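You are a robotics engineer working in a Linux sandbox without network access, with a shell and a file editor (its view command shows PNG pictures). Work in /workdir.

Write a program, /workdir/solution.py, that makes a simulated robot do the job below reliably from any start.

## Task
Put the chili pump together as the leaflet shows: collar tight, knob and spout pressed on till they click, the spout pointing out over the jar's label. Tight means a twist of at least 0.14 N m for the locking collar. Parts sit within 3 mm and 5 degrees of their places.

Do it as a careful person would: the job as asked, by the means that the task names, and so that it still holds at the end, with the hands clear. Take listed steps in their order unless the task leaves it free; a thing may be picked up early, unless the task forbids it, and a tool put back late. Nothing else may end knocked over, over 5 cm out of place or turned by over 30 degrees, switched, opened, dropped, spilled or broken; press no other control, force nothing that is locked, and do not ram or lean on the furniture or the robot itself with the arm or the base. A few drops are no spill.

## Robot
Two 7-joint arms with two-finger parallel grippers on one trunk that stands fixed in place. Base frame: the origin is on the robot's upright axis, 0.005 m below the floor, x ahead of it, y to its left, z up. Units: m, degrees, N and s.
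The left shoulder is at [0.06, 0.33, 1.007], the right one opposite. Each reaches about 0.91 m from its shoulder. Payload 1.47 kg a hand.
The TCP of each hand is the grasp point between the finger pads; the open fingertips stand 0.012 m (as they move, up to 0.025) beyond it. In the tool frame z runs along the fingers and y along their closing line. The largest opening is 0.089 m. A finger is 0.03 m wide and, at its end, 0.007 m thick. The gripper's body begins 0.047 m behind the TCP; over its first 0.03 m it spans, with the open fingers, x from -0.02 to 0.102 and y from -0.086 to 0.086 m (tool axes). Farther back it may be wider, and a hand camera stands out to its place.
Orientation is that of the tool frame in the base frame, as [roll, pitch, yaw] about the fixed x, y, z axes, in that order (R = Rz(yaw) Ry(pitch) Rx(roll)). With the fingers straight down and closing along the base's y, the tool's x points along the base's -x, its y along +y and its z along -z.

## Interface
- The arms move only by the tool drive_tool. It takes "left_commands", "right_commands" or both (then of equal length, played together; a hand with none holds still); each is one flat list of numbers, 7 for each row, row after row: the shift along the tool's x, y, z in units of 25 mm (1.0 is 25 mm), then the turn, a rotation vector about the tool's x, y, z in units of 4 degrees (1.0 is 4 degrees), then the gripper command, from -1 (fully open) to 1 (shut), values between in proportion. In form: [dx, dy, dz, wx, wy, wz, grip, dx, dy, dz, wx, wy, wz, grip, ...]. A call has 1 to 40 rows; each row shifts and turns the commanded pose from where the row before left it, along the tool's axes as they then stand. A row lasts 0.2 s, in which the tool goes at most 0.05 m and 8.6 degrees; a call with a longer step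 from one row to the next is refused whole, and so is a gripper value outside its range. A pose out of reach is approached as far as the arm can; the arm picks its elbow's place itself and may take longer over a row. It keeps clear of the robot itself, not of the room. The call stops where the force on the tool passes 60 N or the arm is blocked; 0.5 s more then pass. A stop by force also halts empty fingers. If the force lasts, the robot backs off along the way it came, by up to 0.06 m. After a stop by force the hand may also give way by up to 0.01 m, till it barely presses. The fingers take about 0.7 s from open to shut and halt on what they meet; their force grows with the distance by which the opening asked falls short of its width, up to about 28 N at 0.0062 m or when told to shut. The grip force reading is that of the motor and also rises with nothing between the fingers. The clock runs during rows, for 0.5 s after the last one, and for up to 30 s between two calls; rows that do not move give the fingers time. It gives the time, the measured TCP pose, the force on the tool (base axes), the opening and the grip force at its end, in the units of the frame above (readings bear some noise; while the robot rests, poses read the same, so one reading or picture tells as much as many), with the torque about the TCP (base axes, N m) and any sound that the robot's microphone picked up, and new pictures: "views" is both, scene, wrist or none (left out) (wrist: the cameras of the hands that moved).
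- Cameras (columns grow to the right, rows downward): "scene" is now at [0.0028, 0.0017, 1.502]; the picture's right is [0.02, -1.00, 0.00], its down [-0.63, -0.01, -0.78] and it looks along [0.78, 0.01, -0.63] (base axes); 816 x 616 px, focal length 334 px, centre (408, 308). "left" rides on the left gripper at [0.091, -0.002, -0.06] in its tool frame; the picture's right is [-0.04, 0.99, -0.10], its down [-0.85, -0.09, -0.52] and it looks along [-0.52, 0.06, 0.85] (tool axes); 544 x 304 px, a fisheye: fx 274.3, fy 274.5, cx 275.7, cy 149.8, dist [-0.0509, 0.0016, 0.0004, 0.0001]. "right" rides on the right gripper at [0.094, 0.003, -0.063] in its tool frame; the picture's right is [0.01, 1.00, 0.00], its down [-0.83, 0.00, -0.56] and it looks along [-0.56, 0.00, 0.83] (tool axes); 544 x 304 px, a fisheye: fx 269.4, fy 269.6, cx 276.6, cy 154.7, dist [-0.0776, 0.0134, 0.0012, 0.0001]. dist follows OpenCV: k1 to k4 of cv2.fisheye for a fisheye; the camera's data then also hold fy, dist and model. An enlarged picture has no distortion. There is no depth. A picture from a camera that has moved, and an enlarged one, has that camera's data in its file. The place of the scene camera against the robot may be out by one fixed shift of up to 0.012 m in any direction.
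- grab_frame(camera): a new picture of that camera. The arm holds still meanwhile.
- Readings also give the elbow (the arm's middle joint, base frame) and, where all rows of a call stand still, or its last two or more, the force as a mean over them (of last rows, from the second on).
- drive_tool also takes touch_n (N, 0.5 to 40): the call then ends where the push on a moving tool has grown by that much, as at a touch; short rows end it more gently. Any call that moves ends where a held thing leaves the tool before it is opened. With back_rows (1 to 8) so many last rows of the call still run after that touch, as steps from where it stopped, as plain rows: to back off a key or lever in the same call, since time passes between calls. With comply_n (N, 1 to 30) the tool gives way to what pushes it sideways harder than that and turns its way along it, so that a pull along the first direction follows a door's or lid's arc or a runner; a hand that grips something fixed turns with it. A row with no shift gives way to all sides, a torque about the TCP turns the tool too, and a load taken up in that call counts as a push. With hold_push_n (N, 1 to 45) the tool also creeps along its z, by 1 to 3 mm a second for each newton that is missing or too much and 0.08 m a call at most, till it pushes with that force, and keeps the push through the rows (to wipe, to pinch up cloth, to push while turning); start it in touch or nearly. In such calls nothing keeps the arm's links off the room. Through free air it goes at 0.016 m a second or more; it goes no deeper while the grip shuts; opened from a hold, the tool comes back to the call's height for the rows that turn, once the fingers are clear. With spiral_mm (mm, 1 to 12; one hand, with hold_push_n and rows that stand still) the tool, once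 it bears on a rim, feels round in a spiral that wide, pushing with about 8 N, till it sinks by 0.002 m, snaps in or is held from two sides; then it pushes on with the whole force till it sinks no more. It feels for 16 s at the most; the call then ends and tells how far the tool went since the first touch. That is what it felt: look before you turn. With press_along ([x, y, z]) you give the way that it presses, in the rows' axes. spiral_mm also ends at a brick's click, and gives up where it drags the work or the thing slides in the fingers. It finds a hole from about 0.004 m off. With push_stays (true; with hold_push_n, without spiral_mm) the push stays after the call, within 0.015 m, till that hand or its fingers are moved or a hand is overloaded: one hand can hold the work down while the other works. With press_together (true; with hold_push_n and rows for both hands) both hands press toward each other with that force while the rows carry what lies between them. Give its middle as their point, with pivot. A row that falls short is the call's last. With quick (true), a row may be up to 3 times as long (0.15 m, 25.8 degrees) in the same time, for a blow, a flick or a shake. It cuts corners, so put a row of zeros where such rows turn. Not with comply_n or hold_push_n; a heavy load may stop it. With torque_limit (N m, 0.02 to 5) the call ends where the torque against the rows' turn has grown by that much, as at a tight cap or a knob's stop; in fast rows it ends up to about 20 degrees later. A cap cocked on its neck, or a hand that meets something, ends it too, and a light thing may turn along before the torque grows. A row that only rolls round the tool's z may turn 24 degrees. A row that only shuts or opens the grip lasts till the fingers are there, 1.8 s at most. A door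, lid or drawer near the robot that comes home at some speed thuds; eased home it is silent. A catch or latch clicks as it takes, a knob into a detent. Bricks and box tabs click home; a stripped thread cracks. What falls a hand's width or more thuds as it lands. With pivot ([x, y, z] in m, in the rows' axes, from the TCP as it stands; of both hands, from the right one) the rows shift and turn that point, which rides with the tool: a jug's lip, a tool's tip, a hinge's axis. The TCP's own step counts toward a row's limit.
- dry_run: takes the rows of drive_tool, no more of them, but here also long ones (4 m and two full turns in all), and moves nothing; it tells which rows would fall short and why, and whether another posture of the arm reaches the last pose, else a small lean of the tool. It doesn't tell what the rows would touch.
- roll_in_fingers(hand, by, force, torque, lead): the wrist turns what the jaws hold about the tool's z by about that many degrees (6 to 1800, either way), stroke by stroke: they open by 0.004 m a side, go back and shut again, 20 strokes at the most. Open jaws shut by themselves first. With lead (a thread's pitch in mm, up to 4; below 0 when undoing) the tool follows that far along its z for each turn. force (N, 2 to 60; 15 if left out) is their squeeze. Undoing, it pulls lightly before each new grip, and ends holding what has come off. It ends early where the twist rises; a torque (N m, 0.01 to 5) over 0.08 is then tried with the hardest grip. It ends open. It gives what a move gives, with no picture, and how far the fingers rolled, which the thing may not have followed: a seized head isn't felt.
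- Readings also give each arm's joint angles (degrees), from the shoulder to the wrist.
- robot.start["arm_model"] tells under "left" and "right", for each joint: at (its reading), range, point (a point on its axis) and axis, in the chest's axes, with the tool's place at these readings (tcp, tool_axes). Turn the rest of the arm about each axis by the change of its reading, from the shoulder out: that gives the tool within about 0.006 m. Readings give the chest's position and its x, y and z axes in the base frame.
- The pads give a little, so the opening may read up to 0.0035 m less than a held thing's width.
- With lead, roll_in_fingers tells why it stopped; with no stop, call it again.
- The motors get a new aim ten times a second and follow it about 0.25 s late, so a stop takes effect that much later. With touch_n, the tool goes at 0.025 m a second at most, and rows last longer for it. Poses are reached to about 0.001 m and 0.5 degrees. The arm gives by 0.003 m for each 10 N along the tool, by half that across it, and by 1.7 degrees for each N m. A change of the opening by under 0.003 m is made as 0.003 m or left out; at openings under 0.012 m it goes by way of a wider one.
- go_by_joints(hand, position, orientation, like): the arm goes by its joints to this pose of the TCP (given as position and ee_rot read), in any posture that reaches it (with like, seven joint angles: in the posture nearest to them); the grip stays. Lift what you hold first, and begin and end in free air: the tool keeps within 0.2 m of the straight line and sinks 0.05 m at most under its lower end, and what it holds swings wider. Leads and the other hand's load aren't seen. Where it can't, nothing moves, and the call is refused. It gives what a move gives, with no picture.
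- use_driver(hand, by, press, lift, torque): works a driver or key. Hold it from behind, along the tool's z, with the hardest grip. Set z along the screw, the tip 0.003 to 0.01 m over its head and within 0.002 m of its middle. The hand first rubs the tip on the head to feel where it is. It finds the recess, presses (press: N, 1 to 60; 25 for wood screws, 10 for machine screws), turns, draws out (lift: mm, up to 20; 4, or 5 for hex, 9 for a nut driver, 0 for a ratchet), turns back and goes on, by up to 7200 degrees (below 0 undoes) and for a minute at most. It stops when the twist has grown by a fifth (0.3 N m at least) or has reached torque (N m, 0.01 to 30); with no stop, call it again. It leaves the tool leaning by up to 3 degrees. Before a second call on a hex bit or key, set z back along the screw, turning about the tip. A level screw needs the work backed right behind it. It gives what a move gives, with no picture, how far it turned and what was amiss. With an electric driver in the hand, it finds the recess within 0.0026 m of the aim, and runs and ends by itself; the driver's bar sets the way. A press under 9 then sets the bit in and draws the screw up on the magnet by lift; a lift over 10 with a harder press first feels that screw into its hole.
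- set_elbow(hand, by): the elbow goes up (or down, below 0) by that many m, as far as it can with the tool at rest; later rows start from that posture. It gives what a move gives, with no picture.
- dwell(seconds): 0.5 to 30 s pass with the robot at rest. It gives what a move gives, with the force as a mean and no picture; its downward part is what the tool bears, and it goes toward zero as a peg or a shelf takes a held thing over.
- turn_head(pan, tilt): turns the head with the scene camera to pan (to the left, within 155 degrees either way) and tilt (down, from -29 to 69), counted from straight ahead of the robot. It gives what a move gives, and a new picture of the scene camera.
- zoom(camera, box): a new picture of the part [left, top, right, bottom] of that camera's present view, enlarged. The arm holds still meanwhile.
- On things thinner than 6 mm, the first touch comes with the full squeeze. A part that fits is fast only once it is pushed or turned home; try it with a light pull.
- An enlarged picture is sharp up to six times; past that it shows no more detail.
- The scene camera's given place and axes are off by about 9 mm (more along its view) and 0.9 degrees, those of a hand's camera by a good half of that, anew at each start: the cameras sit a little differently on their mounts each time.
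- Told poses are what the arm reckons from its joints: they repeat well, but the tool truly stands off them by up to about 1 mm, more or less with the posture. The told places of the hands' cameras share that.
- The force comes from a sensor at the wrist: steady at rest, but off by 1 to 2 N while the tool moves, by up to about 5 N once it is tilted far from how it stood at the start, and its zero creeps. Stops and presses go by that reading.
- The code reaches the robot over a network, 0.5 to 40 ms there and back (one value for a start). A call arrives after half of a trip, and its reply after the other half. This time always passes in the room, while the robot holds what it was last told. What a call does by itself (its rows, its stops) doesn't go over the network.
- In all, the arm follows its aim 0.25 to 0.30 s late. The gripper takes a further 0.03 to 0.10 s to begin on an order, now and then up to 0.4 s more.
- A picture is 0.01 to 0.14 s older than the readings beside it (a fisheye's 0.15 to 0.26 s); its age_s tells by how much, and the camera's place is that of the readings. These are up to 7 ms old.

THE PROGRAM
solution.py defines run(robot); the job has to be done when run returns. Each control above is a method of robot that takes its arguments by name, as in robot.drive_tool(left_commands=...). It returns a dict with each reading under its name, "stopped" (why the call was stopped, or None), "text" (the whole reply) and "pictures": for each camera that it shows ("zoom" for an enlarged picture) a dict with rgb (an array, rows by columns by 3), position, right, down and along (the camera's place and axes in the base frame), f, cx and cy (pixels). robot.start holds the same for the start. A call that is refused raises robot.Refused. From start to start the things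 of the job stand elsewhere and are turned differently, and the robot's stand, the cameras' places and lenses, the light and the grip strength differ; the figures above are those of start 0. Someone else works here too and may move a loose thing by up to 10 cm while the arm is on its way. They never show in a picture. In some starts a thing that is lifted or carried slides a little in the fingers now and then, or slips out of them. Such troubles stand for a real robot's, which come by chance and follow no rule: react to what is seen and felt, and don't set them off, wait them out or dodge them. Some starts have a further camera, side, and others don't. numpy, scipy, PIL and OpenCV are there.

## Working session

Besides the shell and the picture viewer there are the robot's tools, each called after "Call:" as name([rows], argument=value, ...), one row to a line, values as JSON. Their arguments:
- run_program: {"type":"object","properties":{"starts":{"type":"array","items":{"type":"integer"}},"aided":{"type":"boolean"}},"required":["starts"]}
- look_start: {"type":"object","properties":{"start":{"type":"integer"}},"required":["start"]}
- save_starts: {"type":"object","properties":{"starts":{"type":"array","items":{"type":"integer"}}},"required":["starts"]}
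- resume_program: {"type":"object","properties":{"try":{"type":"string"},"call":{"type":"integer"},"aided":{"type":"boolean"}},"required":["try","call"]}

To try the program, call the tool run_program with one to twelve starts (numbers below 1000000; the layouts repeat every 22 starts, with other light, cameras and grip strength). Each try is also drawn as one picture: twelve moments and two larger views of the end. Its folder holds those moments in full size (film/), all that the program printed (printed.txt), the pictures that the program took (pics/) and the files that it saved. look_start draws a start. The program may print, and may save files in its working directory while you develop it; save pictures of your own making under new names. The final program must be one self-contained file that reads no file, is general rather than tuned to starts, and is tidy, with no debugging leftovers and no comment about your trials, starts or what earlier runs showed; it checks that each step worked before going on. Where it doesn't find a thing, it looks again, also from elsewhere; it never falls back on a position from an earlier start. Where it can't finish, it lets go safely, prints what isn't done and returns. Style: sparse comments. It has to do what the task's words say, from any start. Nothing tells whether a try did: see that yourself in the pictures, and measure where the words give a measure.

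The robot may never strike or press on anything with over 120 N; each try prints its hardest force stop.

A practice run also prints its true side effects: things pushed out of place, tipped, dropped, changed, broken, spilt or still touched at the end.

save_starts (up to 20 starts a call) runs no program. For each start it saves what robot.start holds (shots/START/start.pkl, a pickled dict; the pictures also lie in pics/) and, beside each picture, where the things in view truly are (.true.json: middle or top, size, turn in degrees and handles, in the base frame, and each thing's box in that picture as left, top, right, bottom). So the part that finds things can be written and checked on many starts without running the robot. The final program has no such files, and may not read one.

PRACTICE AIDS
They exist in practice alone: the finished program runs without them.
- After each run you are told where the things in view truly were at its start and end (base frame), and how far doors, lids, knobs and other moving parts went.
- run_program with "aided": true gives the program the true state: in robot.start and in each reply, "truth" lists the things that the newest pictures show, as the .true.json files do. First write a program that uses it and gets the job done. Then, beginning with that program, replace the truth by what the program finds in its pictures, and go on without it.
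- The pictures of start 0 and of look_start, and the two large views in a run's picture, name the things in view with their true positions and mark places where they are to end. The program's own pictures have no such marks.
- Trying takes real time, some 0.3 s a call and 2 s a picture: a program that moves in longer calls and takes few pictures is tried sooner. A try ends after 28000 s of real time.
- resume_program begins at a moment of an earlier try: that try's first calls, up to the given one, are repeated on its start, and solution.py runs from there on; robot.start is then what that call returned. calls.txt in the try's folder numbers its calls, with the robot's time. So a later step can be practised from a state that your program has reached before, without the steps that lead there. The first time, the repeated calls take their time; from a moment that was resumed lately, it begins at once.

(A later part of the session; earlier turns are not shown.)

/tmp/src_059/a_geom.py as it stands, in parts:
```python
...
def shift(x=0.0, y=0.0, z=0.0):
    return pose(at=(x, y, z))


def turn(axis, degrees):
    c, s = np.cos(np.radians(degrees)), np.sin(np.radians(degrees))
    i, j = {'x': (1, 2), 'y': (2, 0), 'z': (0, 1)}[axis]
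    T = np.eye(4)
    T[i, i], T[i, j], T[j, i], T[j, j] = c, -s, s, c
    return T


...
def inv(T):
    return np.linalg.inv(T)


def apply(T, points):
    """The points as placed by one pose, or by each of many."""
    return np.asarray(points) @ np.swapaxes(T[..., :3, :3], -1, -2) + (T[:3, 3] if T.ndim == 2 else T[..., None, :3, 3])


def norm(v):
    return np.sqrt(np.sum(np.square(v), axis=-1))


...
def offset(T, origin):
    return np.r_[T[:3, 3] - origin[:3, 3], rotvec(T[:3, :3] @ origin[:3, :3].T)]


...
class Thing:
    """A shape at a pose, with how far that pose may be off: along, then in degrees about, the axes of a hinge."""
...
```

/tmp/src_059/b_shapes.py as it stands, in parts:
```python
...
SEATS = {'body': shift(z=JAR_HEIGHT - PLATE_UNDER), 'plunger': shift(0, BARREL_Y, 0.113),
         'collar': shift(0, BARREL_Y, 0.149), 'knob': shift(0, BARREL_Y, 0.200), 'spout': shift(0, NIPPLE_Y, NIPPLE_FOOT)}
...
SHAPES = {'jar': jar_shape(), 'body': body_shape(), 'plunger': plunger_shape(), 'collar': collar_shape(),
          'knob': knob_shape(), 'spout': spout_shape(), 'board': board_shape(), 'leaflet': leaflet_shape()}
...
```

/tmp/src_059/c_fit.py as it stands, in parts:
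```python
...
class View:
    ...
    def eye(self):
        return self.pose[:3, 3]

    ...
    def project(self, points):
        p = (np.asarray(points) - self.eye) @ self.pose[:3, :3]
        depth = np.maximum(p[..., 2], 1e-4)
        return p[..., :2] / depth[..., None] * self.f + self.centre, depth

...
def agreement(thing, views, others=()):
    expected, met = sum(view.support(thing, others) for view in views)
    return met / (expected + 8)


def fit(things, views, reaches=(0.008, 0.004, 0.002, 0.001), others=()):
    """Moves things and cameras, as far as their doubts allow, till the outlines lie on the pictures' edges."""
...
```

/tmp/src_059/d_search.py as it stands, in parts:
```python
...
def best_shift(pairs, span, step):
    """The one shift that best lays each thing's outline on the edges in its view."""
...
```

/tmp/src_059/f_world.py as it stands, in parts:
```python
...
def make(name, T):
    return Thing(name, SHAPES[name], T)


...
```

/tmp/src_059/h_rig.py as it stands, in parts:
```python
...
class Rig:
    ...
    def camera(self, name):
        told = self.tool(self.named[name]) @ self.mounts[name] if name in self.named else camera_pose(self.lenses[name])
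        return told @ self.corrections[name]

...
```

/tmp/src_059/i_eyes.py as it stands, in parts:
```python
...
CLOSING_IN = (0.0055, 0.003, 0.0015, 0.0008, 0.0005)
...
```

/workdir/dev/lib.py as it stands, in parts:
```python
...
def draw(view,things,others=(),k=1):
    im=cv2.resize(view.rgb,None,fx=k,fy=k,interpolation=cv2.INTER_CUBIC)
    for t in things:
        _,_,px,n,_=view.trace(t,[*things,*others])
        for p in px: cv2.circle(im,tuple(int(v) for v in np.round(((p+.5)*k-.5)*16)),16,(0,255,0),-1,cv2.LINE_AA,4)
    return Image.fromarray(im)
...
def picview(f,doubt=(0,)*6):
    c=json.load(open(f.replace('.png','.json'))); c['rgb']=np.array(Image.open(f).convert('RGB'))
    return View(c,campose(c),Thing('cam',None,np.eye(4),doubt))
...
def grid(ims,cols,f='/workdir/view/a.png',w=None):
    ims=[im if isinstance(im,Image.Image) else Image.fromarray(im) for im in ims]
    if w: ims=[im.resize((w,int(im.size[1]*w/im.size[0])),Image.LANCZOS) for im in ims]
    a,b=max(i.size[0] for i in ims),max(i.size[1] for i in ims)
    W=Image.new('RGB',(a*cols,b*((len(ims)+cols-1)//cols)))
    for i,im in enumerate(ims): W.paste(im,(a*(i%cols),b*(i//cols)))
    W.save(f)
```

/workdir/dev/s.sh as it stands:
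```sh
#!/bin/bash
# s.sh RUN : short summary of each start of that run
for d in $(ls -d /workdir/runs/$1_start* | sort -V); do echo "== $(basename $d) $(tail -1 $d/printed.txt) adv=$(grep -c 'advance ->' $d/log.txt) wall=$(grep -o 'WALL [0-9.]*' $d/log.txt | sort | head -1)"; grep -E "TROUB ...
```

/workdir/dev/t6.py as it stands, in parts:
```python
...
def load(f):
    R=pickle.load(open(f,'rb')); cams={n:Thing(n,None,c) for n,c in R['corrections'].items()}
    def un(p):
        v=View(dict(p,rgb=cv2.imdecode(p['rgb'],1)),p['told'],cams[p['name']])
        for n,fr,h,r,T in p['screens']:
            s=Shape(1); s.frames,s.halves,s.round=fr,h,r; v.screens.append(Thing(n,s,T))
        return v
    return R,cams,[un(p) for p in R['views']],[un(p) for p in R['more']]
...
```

```bash
cd /workdir && dev/s.sh 061; for s in 215 221 201; do echo "== $s"; sed -n '/ inspect/,$p' runs/061_start$s/log.txt | grep compare | cut -c1-220; done; echo; grep -n -B6 -A6 -E "60 N|by force|passed" runs/061_start201/log.txt | sed -E "s/ +/ /g; s/, /,/g" | cut -c1-260 | head -40
```

```text
== 061_start201 The pump is put together. adv=12 wall=WALL 0.013
 626.3 TROUBLE in travel the spout is not in the fingers
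== 061_start215 The pump is put together. adv=13 wall=
 245.6 l heard: thud stopped in row 18 (left hand): the held thing left the tool
 245.6 TROUBLE in travel the plunger is not in the fingers
 703.4 l heard: thud stopped in row 20 (left hand): the held thing left the tool
 703.4 TROUBLE in travel the spout is not in the fingers
 739.8 TROUBLE in look_at_load the spout is not in the fingers
== 061_start221 The pump is put together. adv=13 wall=WALL 0.078
 167.5 l heard: thud stopped in row 11 (left hand): the held thing left the tool
 167.5 TROUBLE in travel the body is not in the fingers
 484.5 TROUBLE in travel the knob is not in the fingers
 525.0 TROUBLE in advance the grip is not as wide as the part
 648.5 TROUBLE in look_at_load the spout is not in the fingers
 765.8 TROUBLE in travel the spout is not in the fingers
== 215
 826.9   compare -> collar base True agree 0.92 per view [[133.0, 124.0], [131.0, 128.0], [132.0, 121.0]] off [ 0.1 -0.  -0.7 -0.5  0.5 -0. ] d108 0.2s
 826.9   compare -> knob base True agree 0.83 per view [[107.0, 93.0], [98.0, 94.0], [86.0, 61.0]] off [ 0.6  0.7  0.4 -0.9  2.  -0.1] d109 0.2s
 826.9   compare -> spout base True agree 0.71 per view [[150.0, 129.0], [27.0, 12.0], [181.0, 118.0]] off [-0.  -0.1  0.2 -0.3 -0.2 -0.2] d110 0.2s
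== 221
 858.1   compare -> collar base True agree 0.92 per view [[132.0, 127.0], [132.0, 124.0], [134.0, 122.0]] off [ 0.2 -0.1 -0.9 -0.2  0.5 -0. ] d120 0.2s
 858.1   compare -> knob base True agree 0.85 per view [[107.0, 98.0], [95.0, 83.0], [93.0, 76.0]] off [-0.   0.1  0.4 -0.3  1.5  0. ] d121 0.2s
 858.1   compare -> spout base True agree 0.79 per view [[179.0, 140.0], [182.0, 147.0], [22.0, 22.0]] off [ 0.2 -0.1 -0.   0.1  0.4 -0.3] d122 0.2s
== 201
 725.0   compare -> collar base True agree 0.93 per view [[128.0, 121.0], [131.0, 126.0], [133.0, 125.0]] off [ 0.2 -0.  -0.7  0.1  0.5 -0.1] d084 0.2s
 725.0   compare -> knob base True agree 0.83 per view [[106.0, 92.0], [95.0, 81.0], [94.0, 77.0]] off [ 1.1 -0.2  0.5  0.3  0.2  0. ] d085 0.2s
 725.0   compare -> spout base True agree 0.81 per view [[71.0, 58.0], [181.0, 150.0], [180.0, 150.0]] off [-0.2  0.3  0.   0.   0.4  0.4] d086 0.2s

342- 542.3 . l 5 {'touch_n': 4} [0.603,0.0023,1.0077] [-179.7,-7.3,-30.4] F [-0.6,0.4,1.4] M [-0.01,-0.09,-0.01] w 0.0 stopped in row 3 (left hand): TOUCH
343- 542.3 snap 
344- 545.2 . l 12 {'hold_push_n': 8} [0.6041,0.0018,1.0074] [-179.9,-7.3,-30.4] F [-0.8,0.6,7.9] M [0.03,-0.01,0.01] w 0.0
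345- 548.2 . l 12 {'hold_push_n': 16} [0.6036,0.0021,1.0074] [180.0,-7.8,-30.4] F [0.0,-0.4,15.1] M [0.06,0.05,0.01] w 0.0
346- 551.2 . l 12 {'hold_push_n': 24} [0.6035,0.0019,1.0074] [-179.9,-8.2,-30.4] F [-0.3,0.6,23.9] M [0.1,0.12,0.0] w 0.0
347- 554.1 . l 12 {'hold_push_n': 31} [0.6025,0.0027,1.0071] [-179.9,-8.7,-30.4] F [0.5,-0.2,30.3] M [0.13,0.18,0.0] w 0.0
348: 555.5 . l 12 {'hold_push_n': 36} [0.6027,0.0029,1.0068] [-180.0,-8.4,-30.4] F [-0.3,0.0,2.3] M [-0.01,-0.08,0.01] w 0.0 heard: snap stopped in row 5 (left hand): the force on the tool passed its limit at 60 N (the readings are from after the stop)
349- 556.5 . l 2 [0.6024,0.0023,1.0067] [-179.7,-7.5,-30.4] F [-0.5,-0.1,0.3] M [0.0,-0.08,0.01] w 0.0
350- 558.3 . l 6 {'hold_push_n': np.float64(1.8)} [0.6025,0.0023,1.0064] [-179.7,-7.5,-30.4] F [-0.7,-0.2,2.7] M [0.02,-0.08,0.01] w 0.0
351- 560.2 . l 7 [0.6027,0.0023,1.0447] [-179.7,-7.5,-30.4] F [-0.5,0.1,0.7] M [-0.03,-0.08,0.0] w 0.0
352- 560.2 advance -> ('knob',False,array([0.0003,0.0021,0.699 ,0. ])) 1.5s
353- 560.2 advance knob
354- 560.2 check -> body 0.88 [0.6208 0.0103 0.7566] lean 0.0@-119 x@97.3 tint 1.00 d065 0.1s
```

```bash
cd /workdir && cat dev/lib.py && sed -n 1,110p src/h_rig.py && cat runs/060_start215/pics/721_zoom.json && grep -E "calibrate_hand|match_cameras" runs/061_start215/log.txt | cut -c1-200; grep -n "class Thing" -A45 src/*.py | cut -d- -f3- | head -70
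```

```text
import os; os.environ["OMP_NUM_THREADS"]=os.environ["OPENBLAS_NUM_THREADS"]="1"
import glob,pickle,json,sys,os
for f in sorted(glob.glob(os.environ.get('SRC','/workdir/src')+'/*.py')): exec(compile(open(f).read(),f,'exec'))
from PIL import Image
sys.path.insert(0,'/workdir/dev')
from mont import mont
np.set_printoptions(precision=4,suppress=True,linewidth=170)
def campose(c):
    U,_,V=np.linalg.svd(np.array([c['right'],c['down'],c['along']]).T); return pose(U@V,c['position'])
def loadlog(d):
    L=pickle.load(open(d+'/log.pkl','rb'))
    for c in L: c['rgb']=cv2.imdecode(c['rgb'],1)
    return L
def draw(view,things,others=(),k=1):
    im=cv2.resize(view.rgb,None,fx=k,fy=k,interpolation=cv2.INTER_CUBIC)
    for t in things:
        _,_,px,n,_=view.trace(t,[*things,*others])
        for p in px: cv2.circle(im,tuple(int(v) for v in np.round(((p+.5)*k-.5)*16)),16,(0,255,0),-1,cv2.LINE_AA,4)
    return Image.fromarray(im)
def rundir(s): return glob.glob(f'/workdir/runs/00[345]_start{s}')[0]
def picview(f,doubt=(0,)*6):
    c=json.load(open(f.replace('.png','.json'))); c['rgb']=np.array(Image.open(f).convert('RGB'))
    return View(c,campose(c),Thing('cam',None,np.eye(4),doubt))
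def truth(s):
    T={t['name'].split()[-1]:t for f in glob.glob(f'/workdir/shots/{s}/pics/*.true.json') for t in json.load(open(f))['things']}
    if s: T.update({t['name'].split()[-1]:t for t in json.load(open(rundir(s)+'/truth.json'))})
    return T
def grid(ims,cols,f='/workdir/view/a.png',w=None):
    ims=[im if isinstance(im,Image.Image) else Image.fromarray(im) for im in ims]
    if w: ims=[im.resize((w,int(im.size[1]*w/im.size[0])),Image.LANCZOS) for im in ims]
    a,b=max(i.size[0] for i in ims),max(i.size[1] for i in ims)
    W=Image.new('RGB',(a*cols,b*((len(ims)+cols-1)//cols)))
    for i,im in enumerate(ims): W.paste(im,(a*(i%cols),b*(i//cols)))
    W.save(f)


# ---------------------------------------------------------------- talking to the robot

def camera_pose(picture):
    left, _, right = np.linalg.svd(np.transpose([picture['right'], picture['down'], picture['along']]))
    return pose(left @ right, picture['position'])


def straight(start, goal, length=0.005, degrees=2):
    change = offset(goal, start)
    steps = int(max(norm(change[:3]) / length, np.degrees(norm(change[3:])) / degrees)) + 1
    return [nudged(start, change * k / steps) for k in range(steps + 1)]


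class Rig:
    def __init__(self, robot):
        self.robot, self.state = robot, dict(robot.start)
        self.arms = [Arm(name, robot.start) for name in ('left', 'right')]
        self.named = {arm.name: arm for arm in self.arms}
        self.grips = {arm: -1.0 for arm in self.arms}
        self.lenses = {name: robot.start['pictures'][name] for name in ('scene', 'left', 'right')}
        self.mounts = {arm.name: inv(self.tool(arm)) @ camera_pose(self.lenses[arm.name]) for arm in self.arms}
        self.corrections = {name: np.eye(4) for name in self.lenses}
        self.clicked = False

    def call(self, control, **arguments):
        try:
            reply = getattr(self.robot, control)(**arguments)
        except self.robot.Refused as refusal:
            raise Trouble(f'{control} was refused: {refusal}')
        self.state.update(reply)
        self.clicked |= bool(re.search('heard.*(click|snap)', reply['text']))
        return reply

    def reading(self, arm, what):
        return np.array(self.state[f'{arm.name}_{what}'])

    def tool(self, arm):
        return pose(Rotation.from_euler('xyz', self.reading(arm, 'ee_rot'), degrees=True).as_matrix(),
                    self.reading(arm, 'position'))

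    def width(self, arm):
        return float(self.reading(arm, 'gripper_width'))

    def angles(self, arm):
        return self.reading(arm, 'joint angles')

    def pads(self, arm):
        return self.tool(arm) @ shift(z=fingertip(self.width(arm)) - 0.01)

    def gripper(self, arm):
        return gripper(round(self.width(arm) * 1000))

    def links(self, arm):
        return arm.links(self.angles(arm))

    def rows(self, arm, steps, **options):
        """Plays steps (shift, then rotation vector, in the tool's axes); tells why it stopped, if it did."""
        rows = [[*step[:3] / 0.025, *np.degrees(step[3:]) / 4, self.grips[arm]] for step in steps]
        for first in range(0, len(rows), 40):
            commands = {f'{arm.name}_commands': np.ravel(rows[first:first + 40]).tolist()}
            stopped = self.call('drive_tool', **commands, **options)['stopped']
            if stopped:
                return stopped

    def drive(self, arm, tools, **options):
        steps = [offset(inv(a) @ b, np.eye(4)) for a, b in zip(tools, tools[1:])]
        return self.rows(arm, [*steps, np.zeros(6)], **options)

    def pass_through(self, arm, postures):
        modelled = arm.chain(np.vstack([self.angles(arm), *postures]))[2]
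        for angles, tool in zip(postures, modelled[1:] @ inv(modelled[0]) @ self.tool(arm)):
            orientation = Rotation.from_matrix(tool[:3, :3]).as_euler('xyz', degrees=True)
            self.call('go_by_joints', hand=arm.name, position=tool[:3, 3].tolist(), orientation=orientation.tolist(), like=angles.tolist())

    def move(self, arm, goal):
        stopped = self.drive(arm, straight(self.tool(arm), goal, 0.012, 5))
        if stopped or norm(self.tool(arm)[:3, 3] - goal[:3, 3]) > 0.006:
            raise Trouble(stopped or 'the hand fell short')

    def creep(self, arm, goal, force, pace=0.003):
        """Goes slowly toward the goal till something resists with that force; tells the distance left."""
        left = np.inf
        for _ in range(6):
            stopped = self.drive(arm, straight(self.tool(arm), goal, pace), touch_n=force)
            before, left = left, norm(self.tool(arm)[:3, 3] - goal[:3, 3])
            if not stopped or before - left < 0.001:
                break
        return left

    def push(self, arm, force, steps=np.zeros((6, 6)), **options):
        """Plays steps while bearing down."""
        return self.rows(arm, steps, hold_push_n=force, press_along=(-self.tool(arm)[2, :3]).tolist(), **options)

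    def moment(self, arm, centre):
        """The torque on the hand about a point."""
        return self.reading(arm, 'torque') + np.cross(self.tool(arm)[:3, 3] - centre, self.reading(arm, 'force'))

    def twist(self, arm, centre, degrees, force=0, **options):
        """Turns the hand about the upright through a point; tells whether it was stopped."""
        tool, count = self.tool(arm), int(abs(degrees) / 7) + 1
        steps = [np.r_[0, 0, 0, np.radians(degrees / count) * tool[2, :3]]] * count + [np.zeros(6)] * 2
        options['pivot'] = apply(inv(tool), centre).tolist()
        return self.push(arm, force, steps, **options) if force else self.rows(arm, steps, **options)

    def grip(self, arm, width):
        self.grips[arm] = float(np.clip(1 - 2 * width / OPEN, -1, 1))
        self.rows(arm, np.zeros((2, 6)))

{"position": [-0.0052, 0.0001, 1.4885], "right": [0.0019, -1.0, 0.0], "down": [-0.7286, -0.0014, -0.6849], "along": [0.6849, 0.0013, -0.7286], "f": 2103.8, "cx": 1131.2, "cy": 596.9, "age_s": 0.021}  21.4   calibrate_hand -> (True, array([-1.16, -0.44, -0.32, -0.06,  0.23,  0.32])) 0.5s
  44.4   calibrate_hand -> (True, array([ 2.73, -0.72,  3.5 ,  0.49,  0.66, -0.08])) 0.4s
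  57.3   match_cameras -> (True, np.float64(0.7329184694090592), array([-11.65,   2.81,   6.62,  -0.42,  -0.07,  -0.73]), ['board'], 'd001') 0.6s
  85.3  match_cameras -> (True, np.float64(0.7330251711181505), array([-4.26, -6.88,  1.9 , -0.87, -0.54, -0.31]), ['board', 'body', 'jar'], 'd004') 0.7s
 173.2  match_cameras -> (True, np.float64(0.734293364759579), array([ 1.85, -1.45,  0.54, -0.63, -0.9 , -0.43]), ['board', 'body', 'jar', 'leaflet', 'plunger', 'collar', 'knob', 'spout'], 'd010') 1.6
src/a_geom.py:233:class Thing:
    """A shape at a pose, with how far that pose may be off: along, then in degrees about, the axes of a hinge."""

    def __init__(self, name, shape, T, doubt=(0.01, 0.01, 0.01, 10, 10, 10)):
        self.name, self.shape, self.pose, self.doubt = name, shape, T, doubt
        self.hinge = None

    @property
    def at(self):
        return self.pose[:3, 3]

    @property
    def middle(self):
        return self.point(self.shape.middle)

    def point(self, local):
        return apply(self.pose, local)

    def stiffness(self):
        hinge = shift(*self.at) if self.hinge is None else self.hinge
        axes = np.kron(np.eye(2), hinge[:3, :3])
        axes[3:, :3] = np.cross(hinge[:3, 3] - self.at, hinge[:3, :3].T).T
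        axes /= np.r_[self.doubt[:3], np.radians(self.doubt[3:])] + 1e-6
        return axes @ axes.T

    def distance(self, points):
        return self.shape.distance(apply(inv(self.pose), points))

    def hides(self, points, eye, grow):
        back = inv(self.pose)
        hidden = norm(np.cross(unit(points - eye), self.middle - eye)) < 1.1 * self.shape.radius
        if hidden.any():
            hidden[hidden] = self.shape.hides(apply(back, points[hidden]), apply(back, eye), grow)
        return hidden
```

```bash
cd /workdir && sed -n 110,160p src/h_rig.py && cat > dev/t11.py <<'E'
exec(open('/workdir/dev/lib.py').read())
d='/workdir/runs/060_start215/pics/'
fs=sorted(glob.glob(d+'*_zoom.png'))[-3:]
print(fs)
W=pickle.load(open(sorted(glob.glob('/workdir/runs/061_start215/w*.pkl'))[-1],'rb'))
print(W['things']['jar'], W['things']['leaflet'])
E
python dev/t11.py; ls runs/060_start215/film; tail -40 runs/060_start215/calls.txt | head -30
```

```text
    def turn_head(self, point):
        toward = point - self.lenses['scene']['position']
        reply = self.call('turn_head', pan=float(heading(toward)), tilt=float(min(angle(toward, UP) - 90, 69)))
        self.lenses['scene'] = reply['pictures']['scene']

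    def camera(self, name):
        told = self.tool(self.named[name]) @ self.mounts[name] if name in self.named else camera_pose(self.lenses[name])
        return told @ self.corrections[name]

    def view(self, name, picture):
        view = View(picture, camera_pose(picture), Thing(name, None, self.corrections[name], (0.00007,) * 3 + (0.035,) * 3))
        for arm in self.arms:
            view.screens += [Thing('gripper', self.gripper(arm).screen, self.tool(arm)), self.links(arm)]
        return view

    def overview(self):
        return self.view('scene', self.call('grab_frame', camera='scene')['pictures']['scene'])

    def zoom(self, name, point, radius):
        """An enlarged view around a point, or None if that camera does not face it."""
        lens, local = self.lenses[name], apply(inv(self.camera(name)), point)
        if local[2] < 0.02:
            return None
        size = np.array(lens['rgb'].shape[1::-1])
        half = max(radius / local[2], 50 / lens['f']) * (np.ones(2) if 'dist' in lens else size / size[1])
        flat = local[:2] / local[2] + half * np.array([(0, 0), (-1, -1), (1, -1), (1, 1), (-1, 1)])
        if 'dist' in lens:
            flat = cv2.fisheye.distortPoints(flat[None], np.eye(3), np.array(lens['dist'], float))[0]
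        middle, *corners = flat * [lens['f'], lens.get('fy', lens['f'])] + [lens['cx'], lens['cy']]
        low, high = np.sort(corners, axis=0)[1:3]
        span = np.minimum(high - low, size)
        if (np.abs(middle - size / 2) > size / 2 + span / 4).any():
            return None
        low = np.clip(low, 0, size - span)
        return self.view(name, self.call('zoom', camera=name, box=np.r_[low, low + span].round(1).tolist())['pictures']['zoom'])

    def shoot(self, point, radius):
        return [view for view in (self.zoom(name, point, radius) for name in self.lenses) if view]
['/workdir/runs/060_start215/pics/721_zoom.png', '/workdir/runs/060_start215/pics/722_zoom.png', '/workdir/runs/060_start215/pics/723_zoom.png']
[[ 0.0031 -1.      0.      0.666 ]
 [ 1.      0.0031 -0.      0.3333]
 [ 0.      0.      1.      0.7363]
 [ 0.      0.      0.      1.    ]] [[ 0.268   0.9634  0.      0.7193]
 [-0.9634  0.268  -0.      0.554 ]
 [-0.     -0.      1.      0.7366]
 [ 0.      0.      0.      1.    ]]
00_0s.png
01_44s.png
02_58s.png
03_92s.png
04_147s.png
05_218s.png
06_272s.png
07_381s.png
08_535s.png
09_679s.png
10_802s.png
11_890s.png
636 841.5 s drive_tool
637 844.7 s drive_tool
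638 846.1 s drive_tool
639 847.9 s drive_tool
640 847.9 s zoom
641 848.0 s zoom
642 848.0 s zoom
643 857.0 s drive_tool
644 859.2 s drive_tool
645 859.2 s zoom
646 859.3 s zoom
647 859.3 s zoom
648 865.8 s drive_tool
649 865.8 s zoom
650 865.9 s zoom
651 865.9 s zoom
652 867.1 s drive_tool
653 871.2 s drive_tool
654 872.4 s drive_tool
655 875.0 s drive_tool
656 876.8 s drive_tool
657 878.0 s drive_tool
658 880.0 s drive_tool
659 880.0 s zoom
660 880.0 s zoom
661 880.1 s zoom
662 887.6 s drive_tool
663 889.0 s drive_tool
664 889.1 s zoom
665 889.1 s zoom
```

View /workdir/runs/060_start215/film.png

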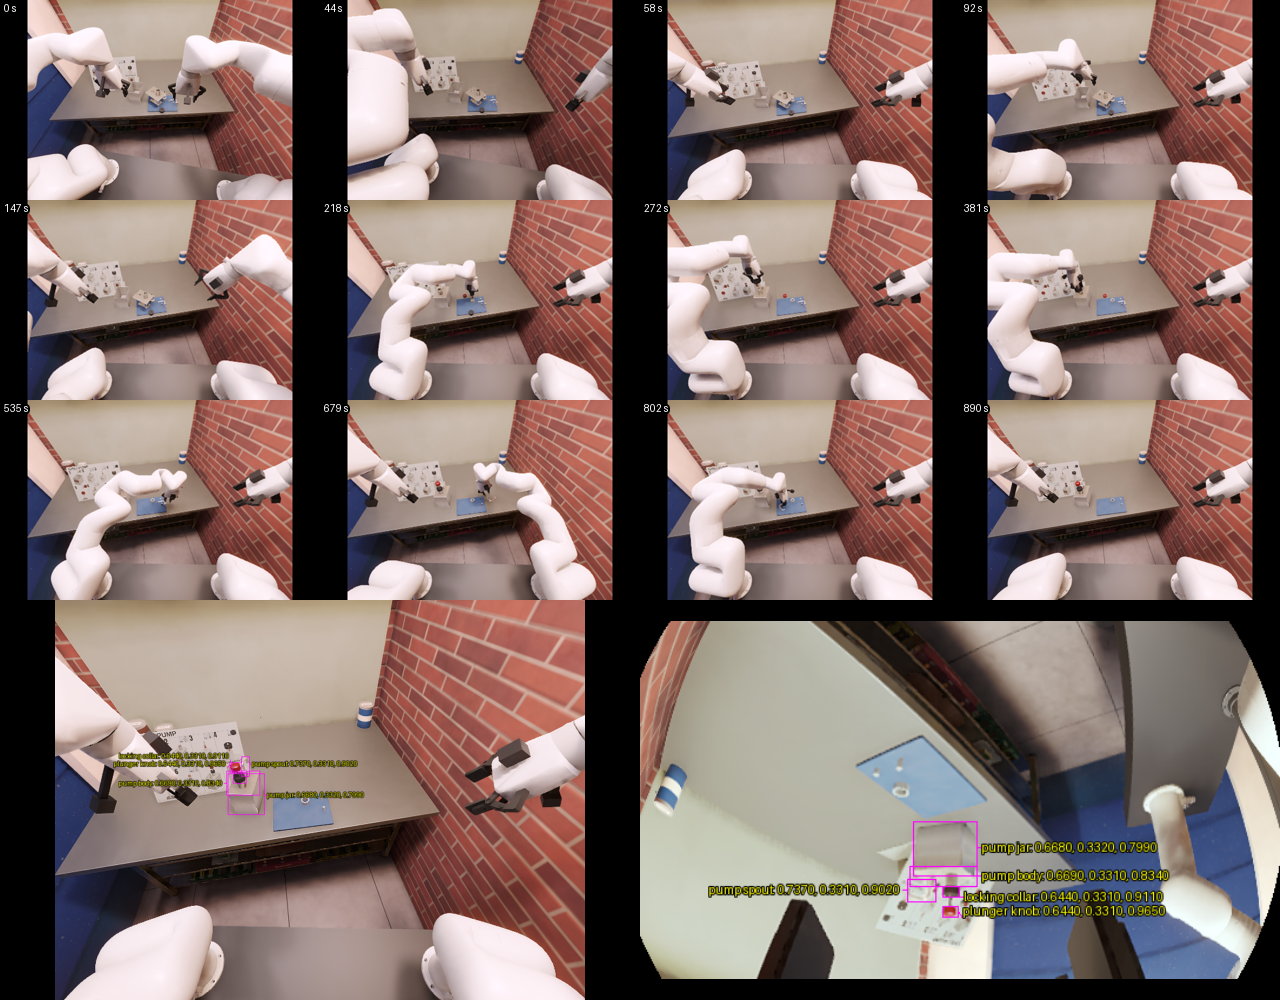

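```bash
cd /workdir
cat > dev/t11.py <<'E'
# measures spout/knob/collar against the body in the last pictures of runs
exec(open('/workdir/dev/lib.py').read())
def measure(d, body0, show=False):
    fs=sorted(glob.glob(d+'/pics/*_zoom.png'), key=lambda f:int(os.path.basename(f).split('_')[0]))[-3:]
    views=[picview(f) for f in fs]
    pump=Thing('pump',SHAPES['body'],body0,(1e-6,)*3+(1e-4,)*2+(3,))
    def parts(T): return [make(n,T@SEATS[n]) for n in ('plunger','collar','knob')]+[make('jar',T@inv(SEATS['body']))]
    for v in views:
        v.marks=[make('body',body0),*parts(body0)]
        v.camera.doubt=(.004,)*3+(1.5,)*3
        e=best_shift([(v,m) for m in v.marks[2:4]],0.024,0.002)
        v.camera.pose=inv(v.told)@shift(*-e)@v.told
        fit([],[v],(.004,.003,.002,.001,.0006),v.marks)
    marks=views[0].marks
    for v in views: v.marks=[]; v.camera.doubt=(1e-7,)*6
    sp=make('spout',body0@SEATS['spout'])
    fit([sp],views,CLOSING_IN,marks)
    T=inv(body0@SEATS['spout'])@sp.pose
    print(d,'agree',[round(agreement(m,views,marks),2) for m in (*marks,sp)],'spout off',(offset(T,np.eye(4))*[1e3,1e3,1e3,57.3,57.3,57.3]).round(1))
    if show:
        ims=[]
        for v in views[::2]:
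            c=v.project(apply(body0@SEATS['spout'],(0,-.015,.025)))[0]; r=int(.05*v.f/norm(v.eye-sp.at))
            ims.append(Image.fromarray(v.rgb).crop((c[0]-r,c[1]-r,c[0]+r,c[1]+r)).resize((400,400),Image.BICUBIC))
            ims.append(draw(v,[make('spout',body0@SEATS['spout'])],marks,3).crop(tuple(3*np.array((c[0]-r,c[1]-r,c[0]+r,c[1]+r)))).resize((400,400)))
        return ims
if __name__=='__main__':
    print(SEATS['spout'],SHAPES['spout'].middle,SHAPES['body'].middle)
    ims=[]
    for d,at in (('060',(.669,.331,.834)),('061',(.665,.333,.834))):
        B=shift(*at)@turn('z',90)@shift(*-SHAPES['body'].middle)
        ims+=measure(f'/workdir/runs/{d}_start215',B,True)
    grid(ims,4)
E
python dev/t11.py; cat src/b_shapes.py | head -90; grep -rl "truly, at the end" runs/060* | head
```

```text
[[ 1.     0.     0.     0.   ]
 [ 0.     1.     0.    -0.035]
 [ 0.     0.     1.     0.117]
 [ 0.     0.     0.     1.   ]] [ 0.     -0.0299  0.0306] [0.    0.    0.081]
/workdir/runs/060_start215 agree [np.float64(0.79), np.float64(0.57), np.float64(0.79), np.float64(0.63), np.float64(0.69), np.float64(0.72)] spout off [-0.3  0.6  3.8  6.5 -0.2 -0.4]
/workdir/runs/061_start215 agree [np.float64(0.78), np.float64(0.63), np.float64(0.84), np.float64(0.53), np.float64(0.72), np.float64(0.71)] spout off [-0.2  0.1  0.3 -0.2  0.  -0.5]


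# Each part's frame has z up as assembled. The label, the nipple and the spout lie toward -y.
JAR_HEIGHT = 0.125
LIP, PLATE_UNDER, PLATE_TOP, BARREL_TOP = 0.103, 0.109, 0.112, 0.162
BARREL_Y, NIPPLE_Y = 0.025, -0.035
NIPPLE_FOOT, NIPPLE_TOP = 0.117, 0.130
SOCKET = 0.006  # half the depth of the knob's and the spout's
BOARD_HALF, BOARD_TOP = (0.125, 0.09), 0.010
BOARD_PEGS = ((0.0175, 0.028, 0.020, 0.045), (0.0058, 0.026, 0.095, 0.050), (0.005, 0.034, 0.095, -0.015))
ORDER = ('body', 'plunger', 'collar', 'knob', 'spout')
ROUND = ('plunger', 'collar', 'knob')
ON_ITS_SIDE = [turn('y', 99), turn('y', -99)]  # how the spout lies
# The body's place is given against the jar, the others' against the body.
SEATS = {'body': shift(z=JAR_HEIGHT - PLATE_UNDER), 'plunger': shift(0, BARREL_Y, 0.113),
         'collar': shift(0, BARREL_Y, 0.149), 'knob': shift(0, BARREL_Y, 0.200), 'spout': shift(0, NIPPLE_Y, NIPPLE_FOOT)}
# How far above its place a part begins to enter.
ENTRY = {'body': PLATE_UNDER, 'plunger': 0.050, 'collar': 0.063, 'knob': 0.012, 'spout': 0.013}
SPOUT_PATH = np.array([(0, y, z) for y, z in [
    (0, 24), (0, 44.3), (-1.1, 49.3), (-4.1, 53.3), (-8.5, 55.8), (-13.5, 56.2),
    (-53.4, 51.1), (-57.1, 50), (-60.1, 47.9), (-62.4, 45), (-63.7, 41.5), (-66, 30)]]) / 1000


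def jar_shape():
    shape = Shape(0.003).block((-0.048, 0.048), (-0.068, 0.068), (0, 0.003))
    shape.rectangle(0.0498, 0.0698, 0.1245, corner=0.006).rectangle(0.0479, 0.0679, 0.1245, corner=0.006)
    shape.rectangle(0.05, 0.07, 0.0005, corner=0.006)
    for s in (-1, 1):
        shape.block((s * 0.0498, s * 0.0479), (-0.067, 0.067), (0, 0.1245))
        shape.block((-0.047, 0.047), (s * 0.0698, s * 0.0679), (0, 0.1245))
        for t in (-1, 1):
            shape.rod((s * 0.045, t * 0.065, 0.003), (s * 0.045, t * 0.065, 0.122), 0.005)
    return shape.trimmed(0.007)


def body_shape():
    shape = Shape(0.004).block((-0.0277, 0.0277), (-0.0517, 0.0477), (0, 0.0137))
    shape.rectangle(0.0277, 0.0497, 0.0005, -0.002).rectangle(0.0277, 0.0497, 0.0137, -0.002)
    shape.rod((0, BARREL_Y, 0.014), (0, BARREL_Y, LIP), 0.016).rod((0, NIPPLE_Y, 0.014), (0, NIPPLE_Y, LIP), 0.007)
    shape.block((-0.046, 0.046), (-0.066, 0.066), (LIP, PLATE_UNDER))
    shape.block((-0.0517, 0.0517), (-0.0717, 0.0717), (PLATE_UNDER + 0.0003, PLATE_TOP - 0.0003))
    shape.rectangle(0.0517, 0.0717, PLATE_UNDER + 0.0003).rectangle(0.0517, 0.0717, PLATE_TOP - 0.0003)
    shape.spacing = 0.002
    shape.drum(0.016, PLATE_TOP, BARREL_TOP, 0, BARREL_Y).ring(0.0128, BARREL_TOP, 0, BARREL_Y)
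    shape.spacing = 0.0015
    shape.drum(0.011, PLATE_TOP, NIPPLE_FOOT, 0, NIPPLE_Y)
    shape.rod((0, NIPPLE_Y, NIPPLE_FOOT), (0, NIPPLE_Y, NIPPLE_TOP - 0.001), 0.006)
    return shape.ring(0.006, NIPPLE_FOOT, 0, NIPPLE_Y).ring(0.0057, NIPPLE_TOP, 0, NIPPLE_Y).trimmed(0.003)


def plunger_shape():
    shape = Shape(0.002).drum(0.012, 0.0005, 0.010).drum(0.012, 0.042, 0.045)
    shape.rod((0, 0, 0.010), (0, 0, 0.042), 0.0085, False)
    return shape.rod((0, 0, 0.045), (0, 0, 0.099), 0.004).ring(0.0036, 0.0996)


def collar_shape():
    return Shape(0.002).drum(0.022, 0, 0.019).ring(0.0046, 0.019).ring(0.017, 0)


def knob_shape():
    return Shape(0.002).drum(0.018, 0, 0.0175).rod((0, 0, 0.0175), (0, 0, 0.022), 0.011, False).ring(0.005, 0)


def spout_shape():
    shape = Shape(0.002).drum(0.011, 0, 0.020).ring(0.0077, 0).rod((0, 0, 0.02), (0, 0, 0.024), 0.006, False)
    for a, b in zip(SPOUT_PATH, SPOUT_PATH[1:]):
        shape.rod(a, b, 0.00495)
    return shape


def board_shape():
    shape = Shape(0.006).block((-0.1245, 0.1245), (-0.0895, 0.0895), (0, BOARD_TOP - 0.0003))
    shape.rectangle(0.1245, 0.0895, BOARD_TOP - 0.001, corner=0.006).rectangle(0.1245, 0.0895, 0, corner=0.006)
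    shape.spacing = 0.003
    for radius, top, x, y in BOARD_PEGS:
        shape.drum(radius, BOARD_TOP, top, x, y)
    return shape.trimmed(0.007)


def leaflet_shape():
    shape = Shape(0.008).block((-0.21, 0.21), (0.002, 0.19), (0, 0.002))
    sheet = shift(z=0.002) @ turn('x', 60)
    shape.solid(sheet @ shift(0, 0.151, -0.002), (0.21, 0.151, 0.002))
    for x, top in ((-0.21, 0.302), (-0.105, 0.27), (0, 0.27), (0.105, 0.27), (0.21, 0.302)):
        shape.line(*apply(sheet, [(x, 0, 0), (x, top, 0)]))
    for y in (0, 0.302):
        shape.line(*apply(sheet, [(-0.21, y, 0), (0.21, y, 0)]))
    return shape.line((0.21, 0, 0.002), (0.21, 0.19, 0.002)).line((-0.21, 0.19, 0.002), (0.21, 0.19, 0.002))
```

View /workdir/view/a.png

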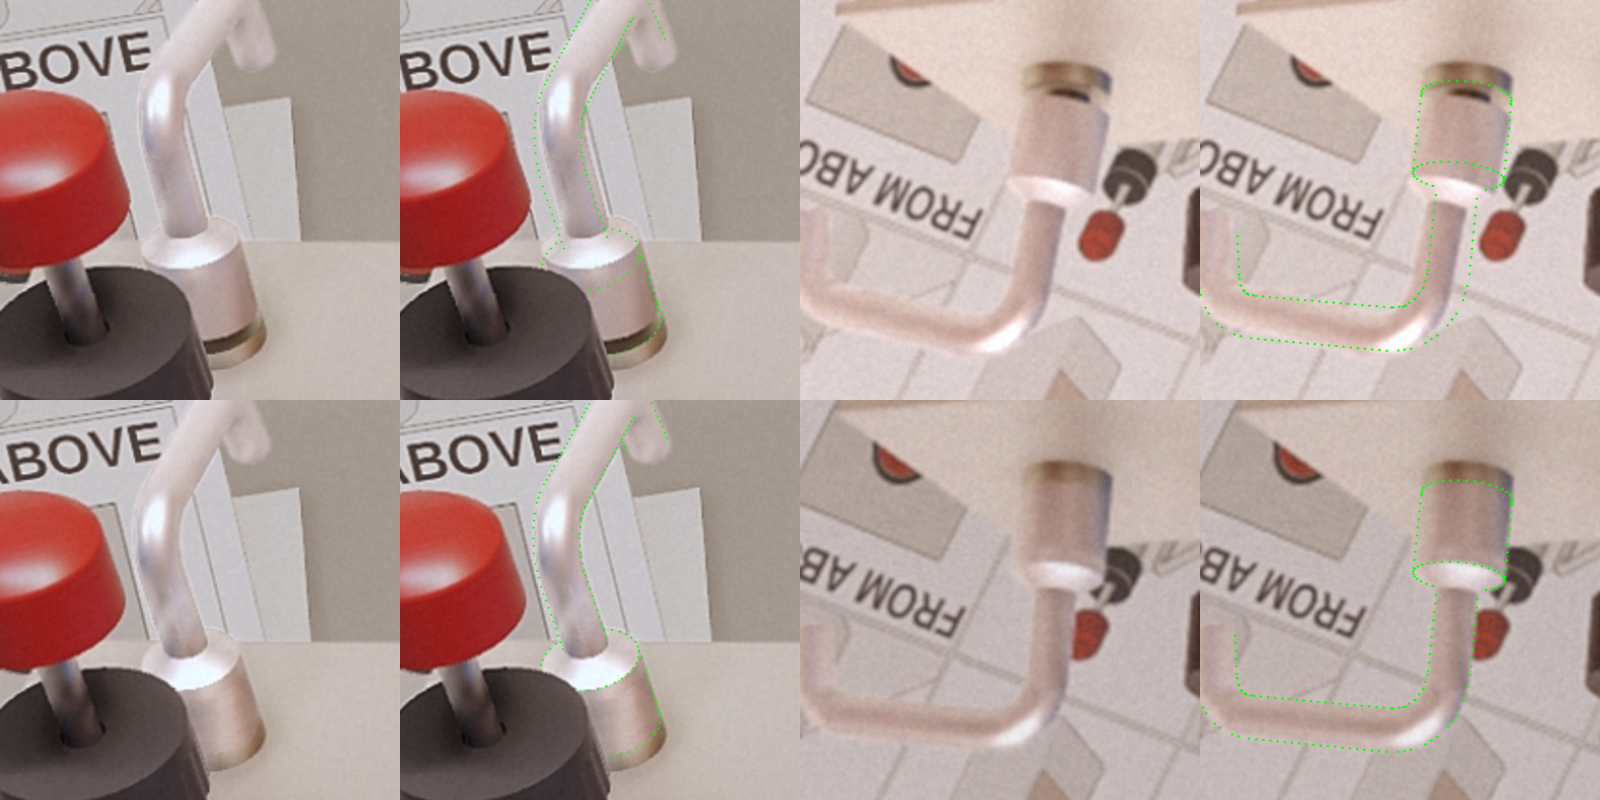

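```bash
cd /workdir
d=runs/060_start215; ls $d/pics/*.png | sort -V | tail -24 | head -12 | tr '\n' ' '; python dev/mont.py view/a.png 3 500 $(ls $d/pics/*.png | sort -V | tail -21 | head -9); sed -n 295,332p src/j_job.py
```

```text
runs/060_start215/pics/687_zoom.png runs/060_start215/pics/688_zoom.png runs/060_start215/pics/689_zoom.png runs/060_start215/pics/692_zoom.png runs/060_start215/pics/693_zoom.png runs/060_start215/pics/694_zoom.png runs/060_start215/pics/696_zoom.png runs/060_start215/pics/697_zoom.png runs/060_start215/pics/698_zoom.png runs/060_start215/pics/706_zoom.png runs/060_start215/pics/707_zoom.png runs/060_start215/pics/708_zoom.png         self.look_at_load()
        if gap(load.name, expected, self.world.things[load.name].pose) > 0.01:
            return False
        self.rig.creep(load.arm, shift(z=-0.015) @ tool, 4)
        return True

    def align(self, height):
        """Brings the held part over its place, judging both in the same pictures; gives the tool pose at that place."""
        world, rig, load = self.world, self.rig, self.load
        for _ in range(3):
            part = self.held()
            views = self.eyes.compare(part, ENTRY[load.name])
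            if not views:
                return None
            if agreement(part, views, world.besides()) > LIKELY:
                load.grasp = inv(part.pose) @ rig.tool(load.arm)
            else:
                self.look_at_load()
            home = world.seat(load.name) @ load.grasp
            hover = shift(z=height) @ home
            if load.name in ('collar', 'knob'):
                rod = world.things['plunger']
                rod.doubt = (0.0003, 0.0003, 0.002, 0.7, 0.7, 0)
                trial(rod, views, world.besides(), (0.002, 0.001, 0.0005))
                hover = shift(*(rod.point(0.1 * UP) - world.seat('knob')[:3, 3])[:2]) @ hover
            error = offset(hover, rig.tool(load.arm))
            if norm(error[:2]) > 0.0004 or np.degrees(norm(error[3:])) > 0.6:
                rig.drive(load.arm, straight(rig.tool(load.arm), hover))
            if norm(error[:2]) < 0.0015 and np.degrees(norm(error[3:])) < 2:
                return home

    def sink(self, home):
        """Lowers the held part into its place, feeling for the way in where it bears on a rim."""
        rig, arm, name = self.rig, self.load.arm, self.load.name
        unloaded, touches = rig.reading(arm, 'force'), []
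        for attempt in range(1 if name == 'body' else 3):  # the body would drag the jar along
            if attempt:
                rig.push(arm, 8, spiral_mm=3)
```

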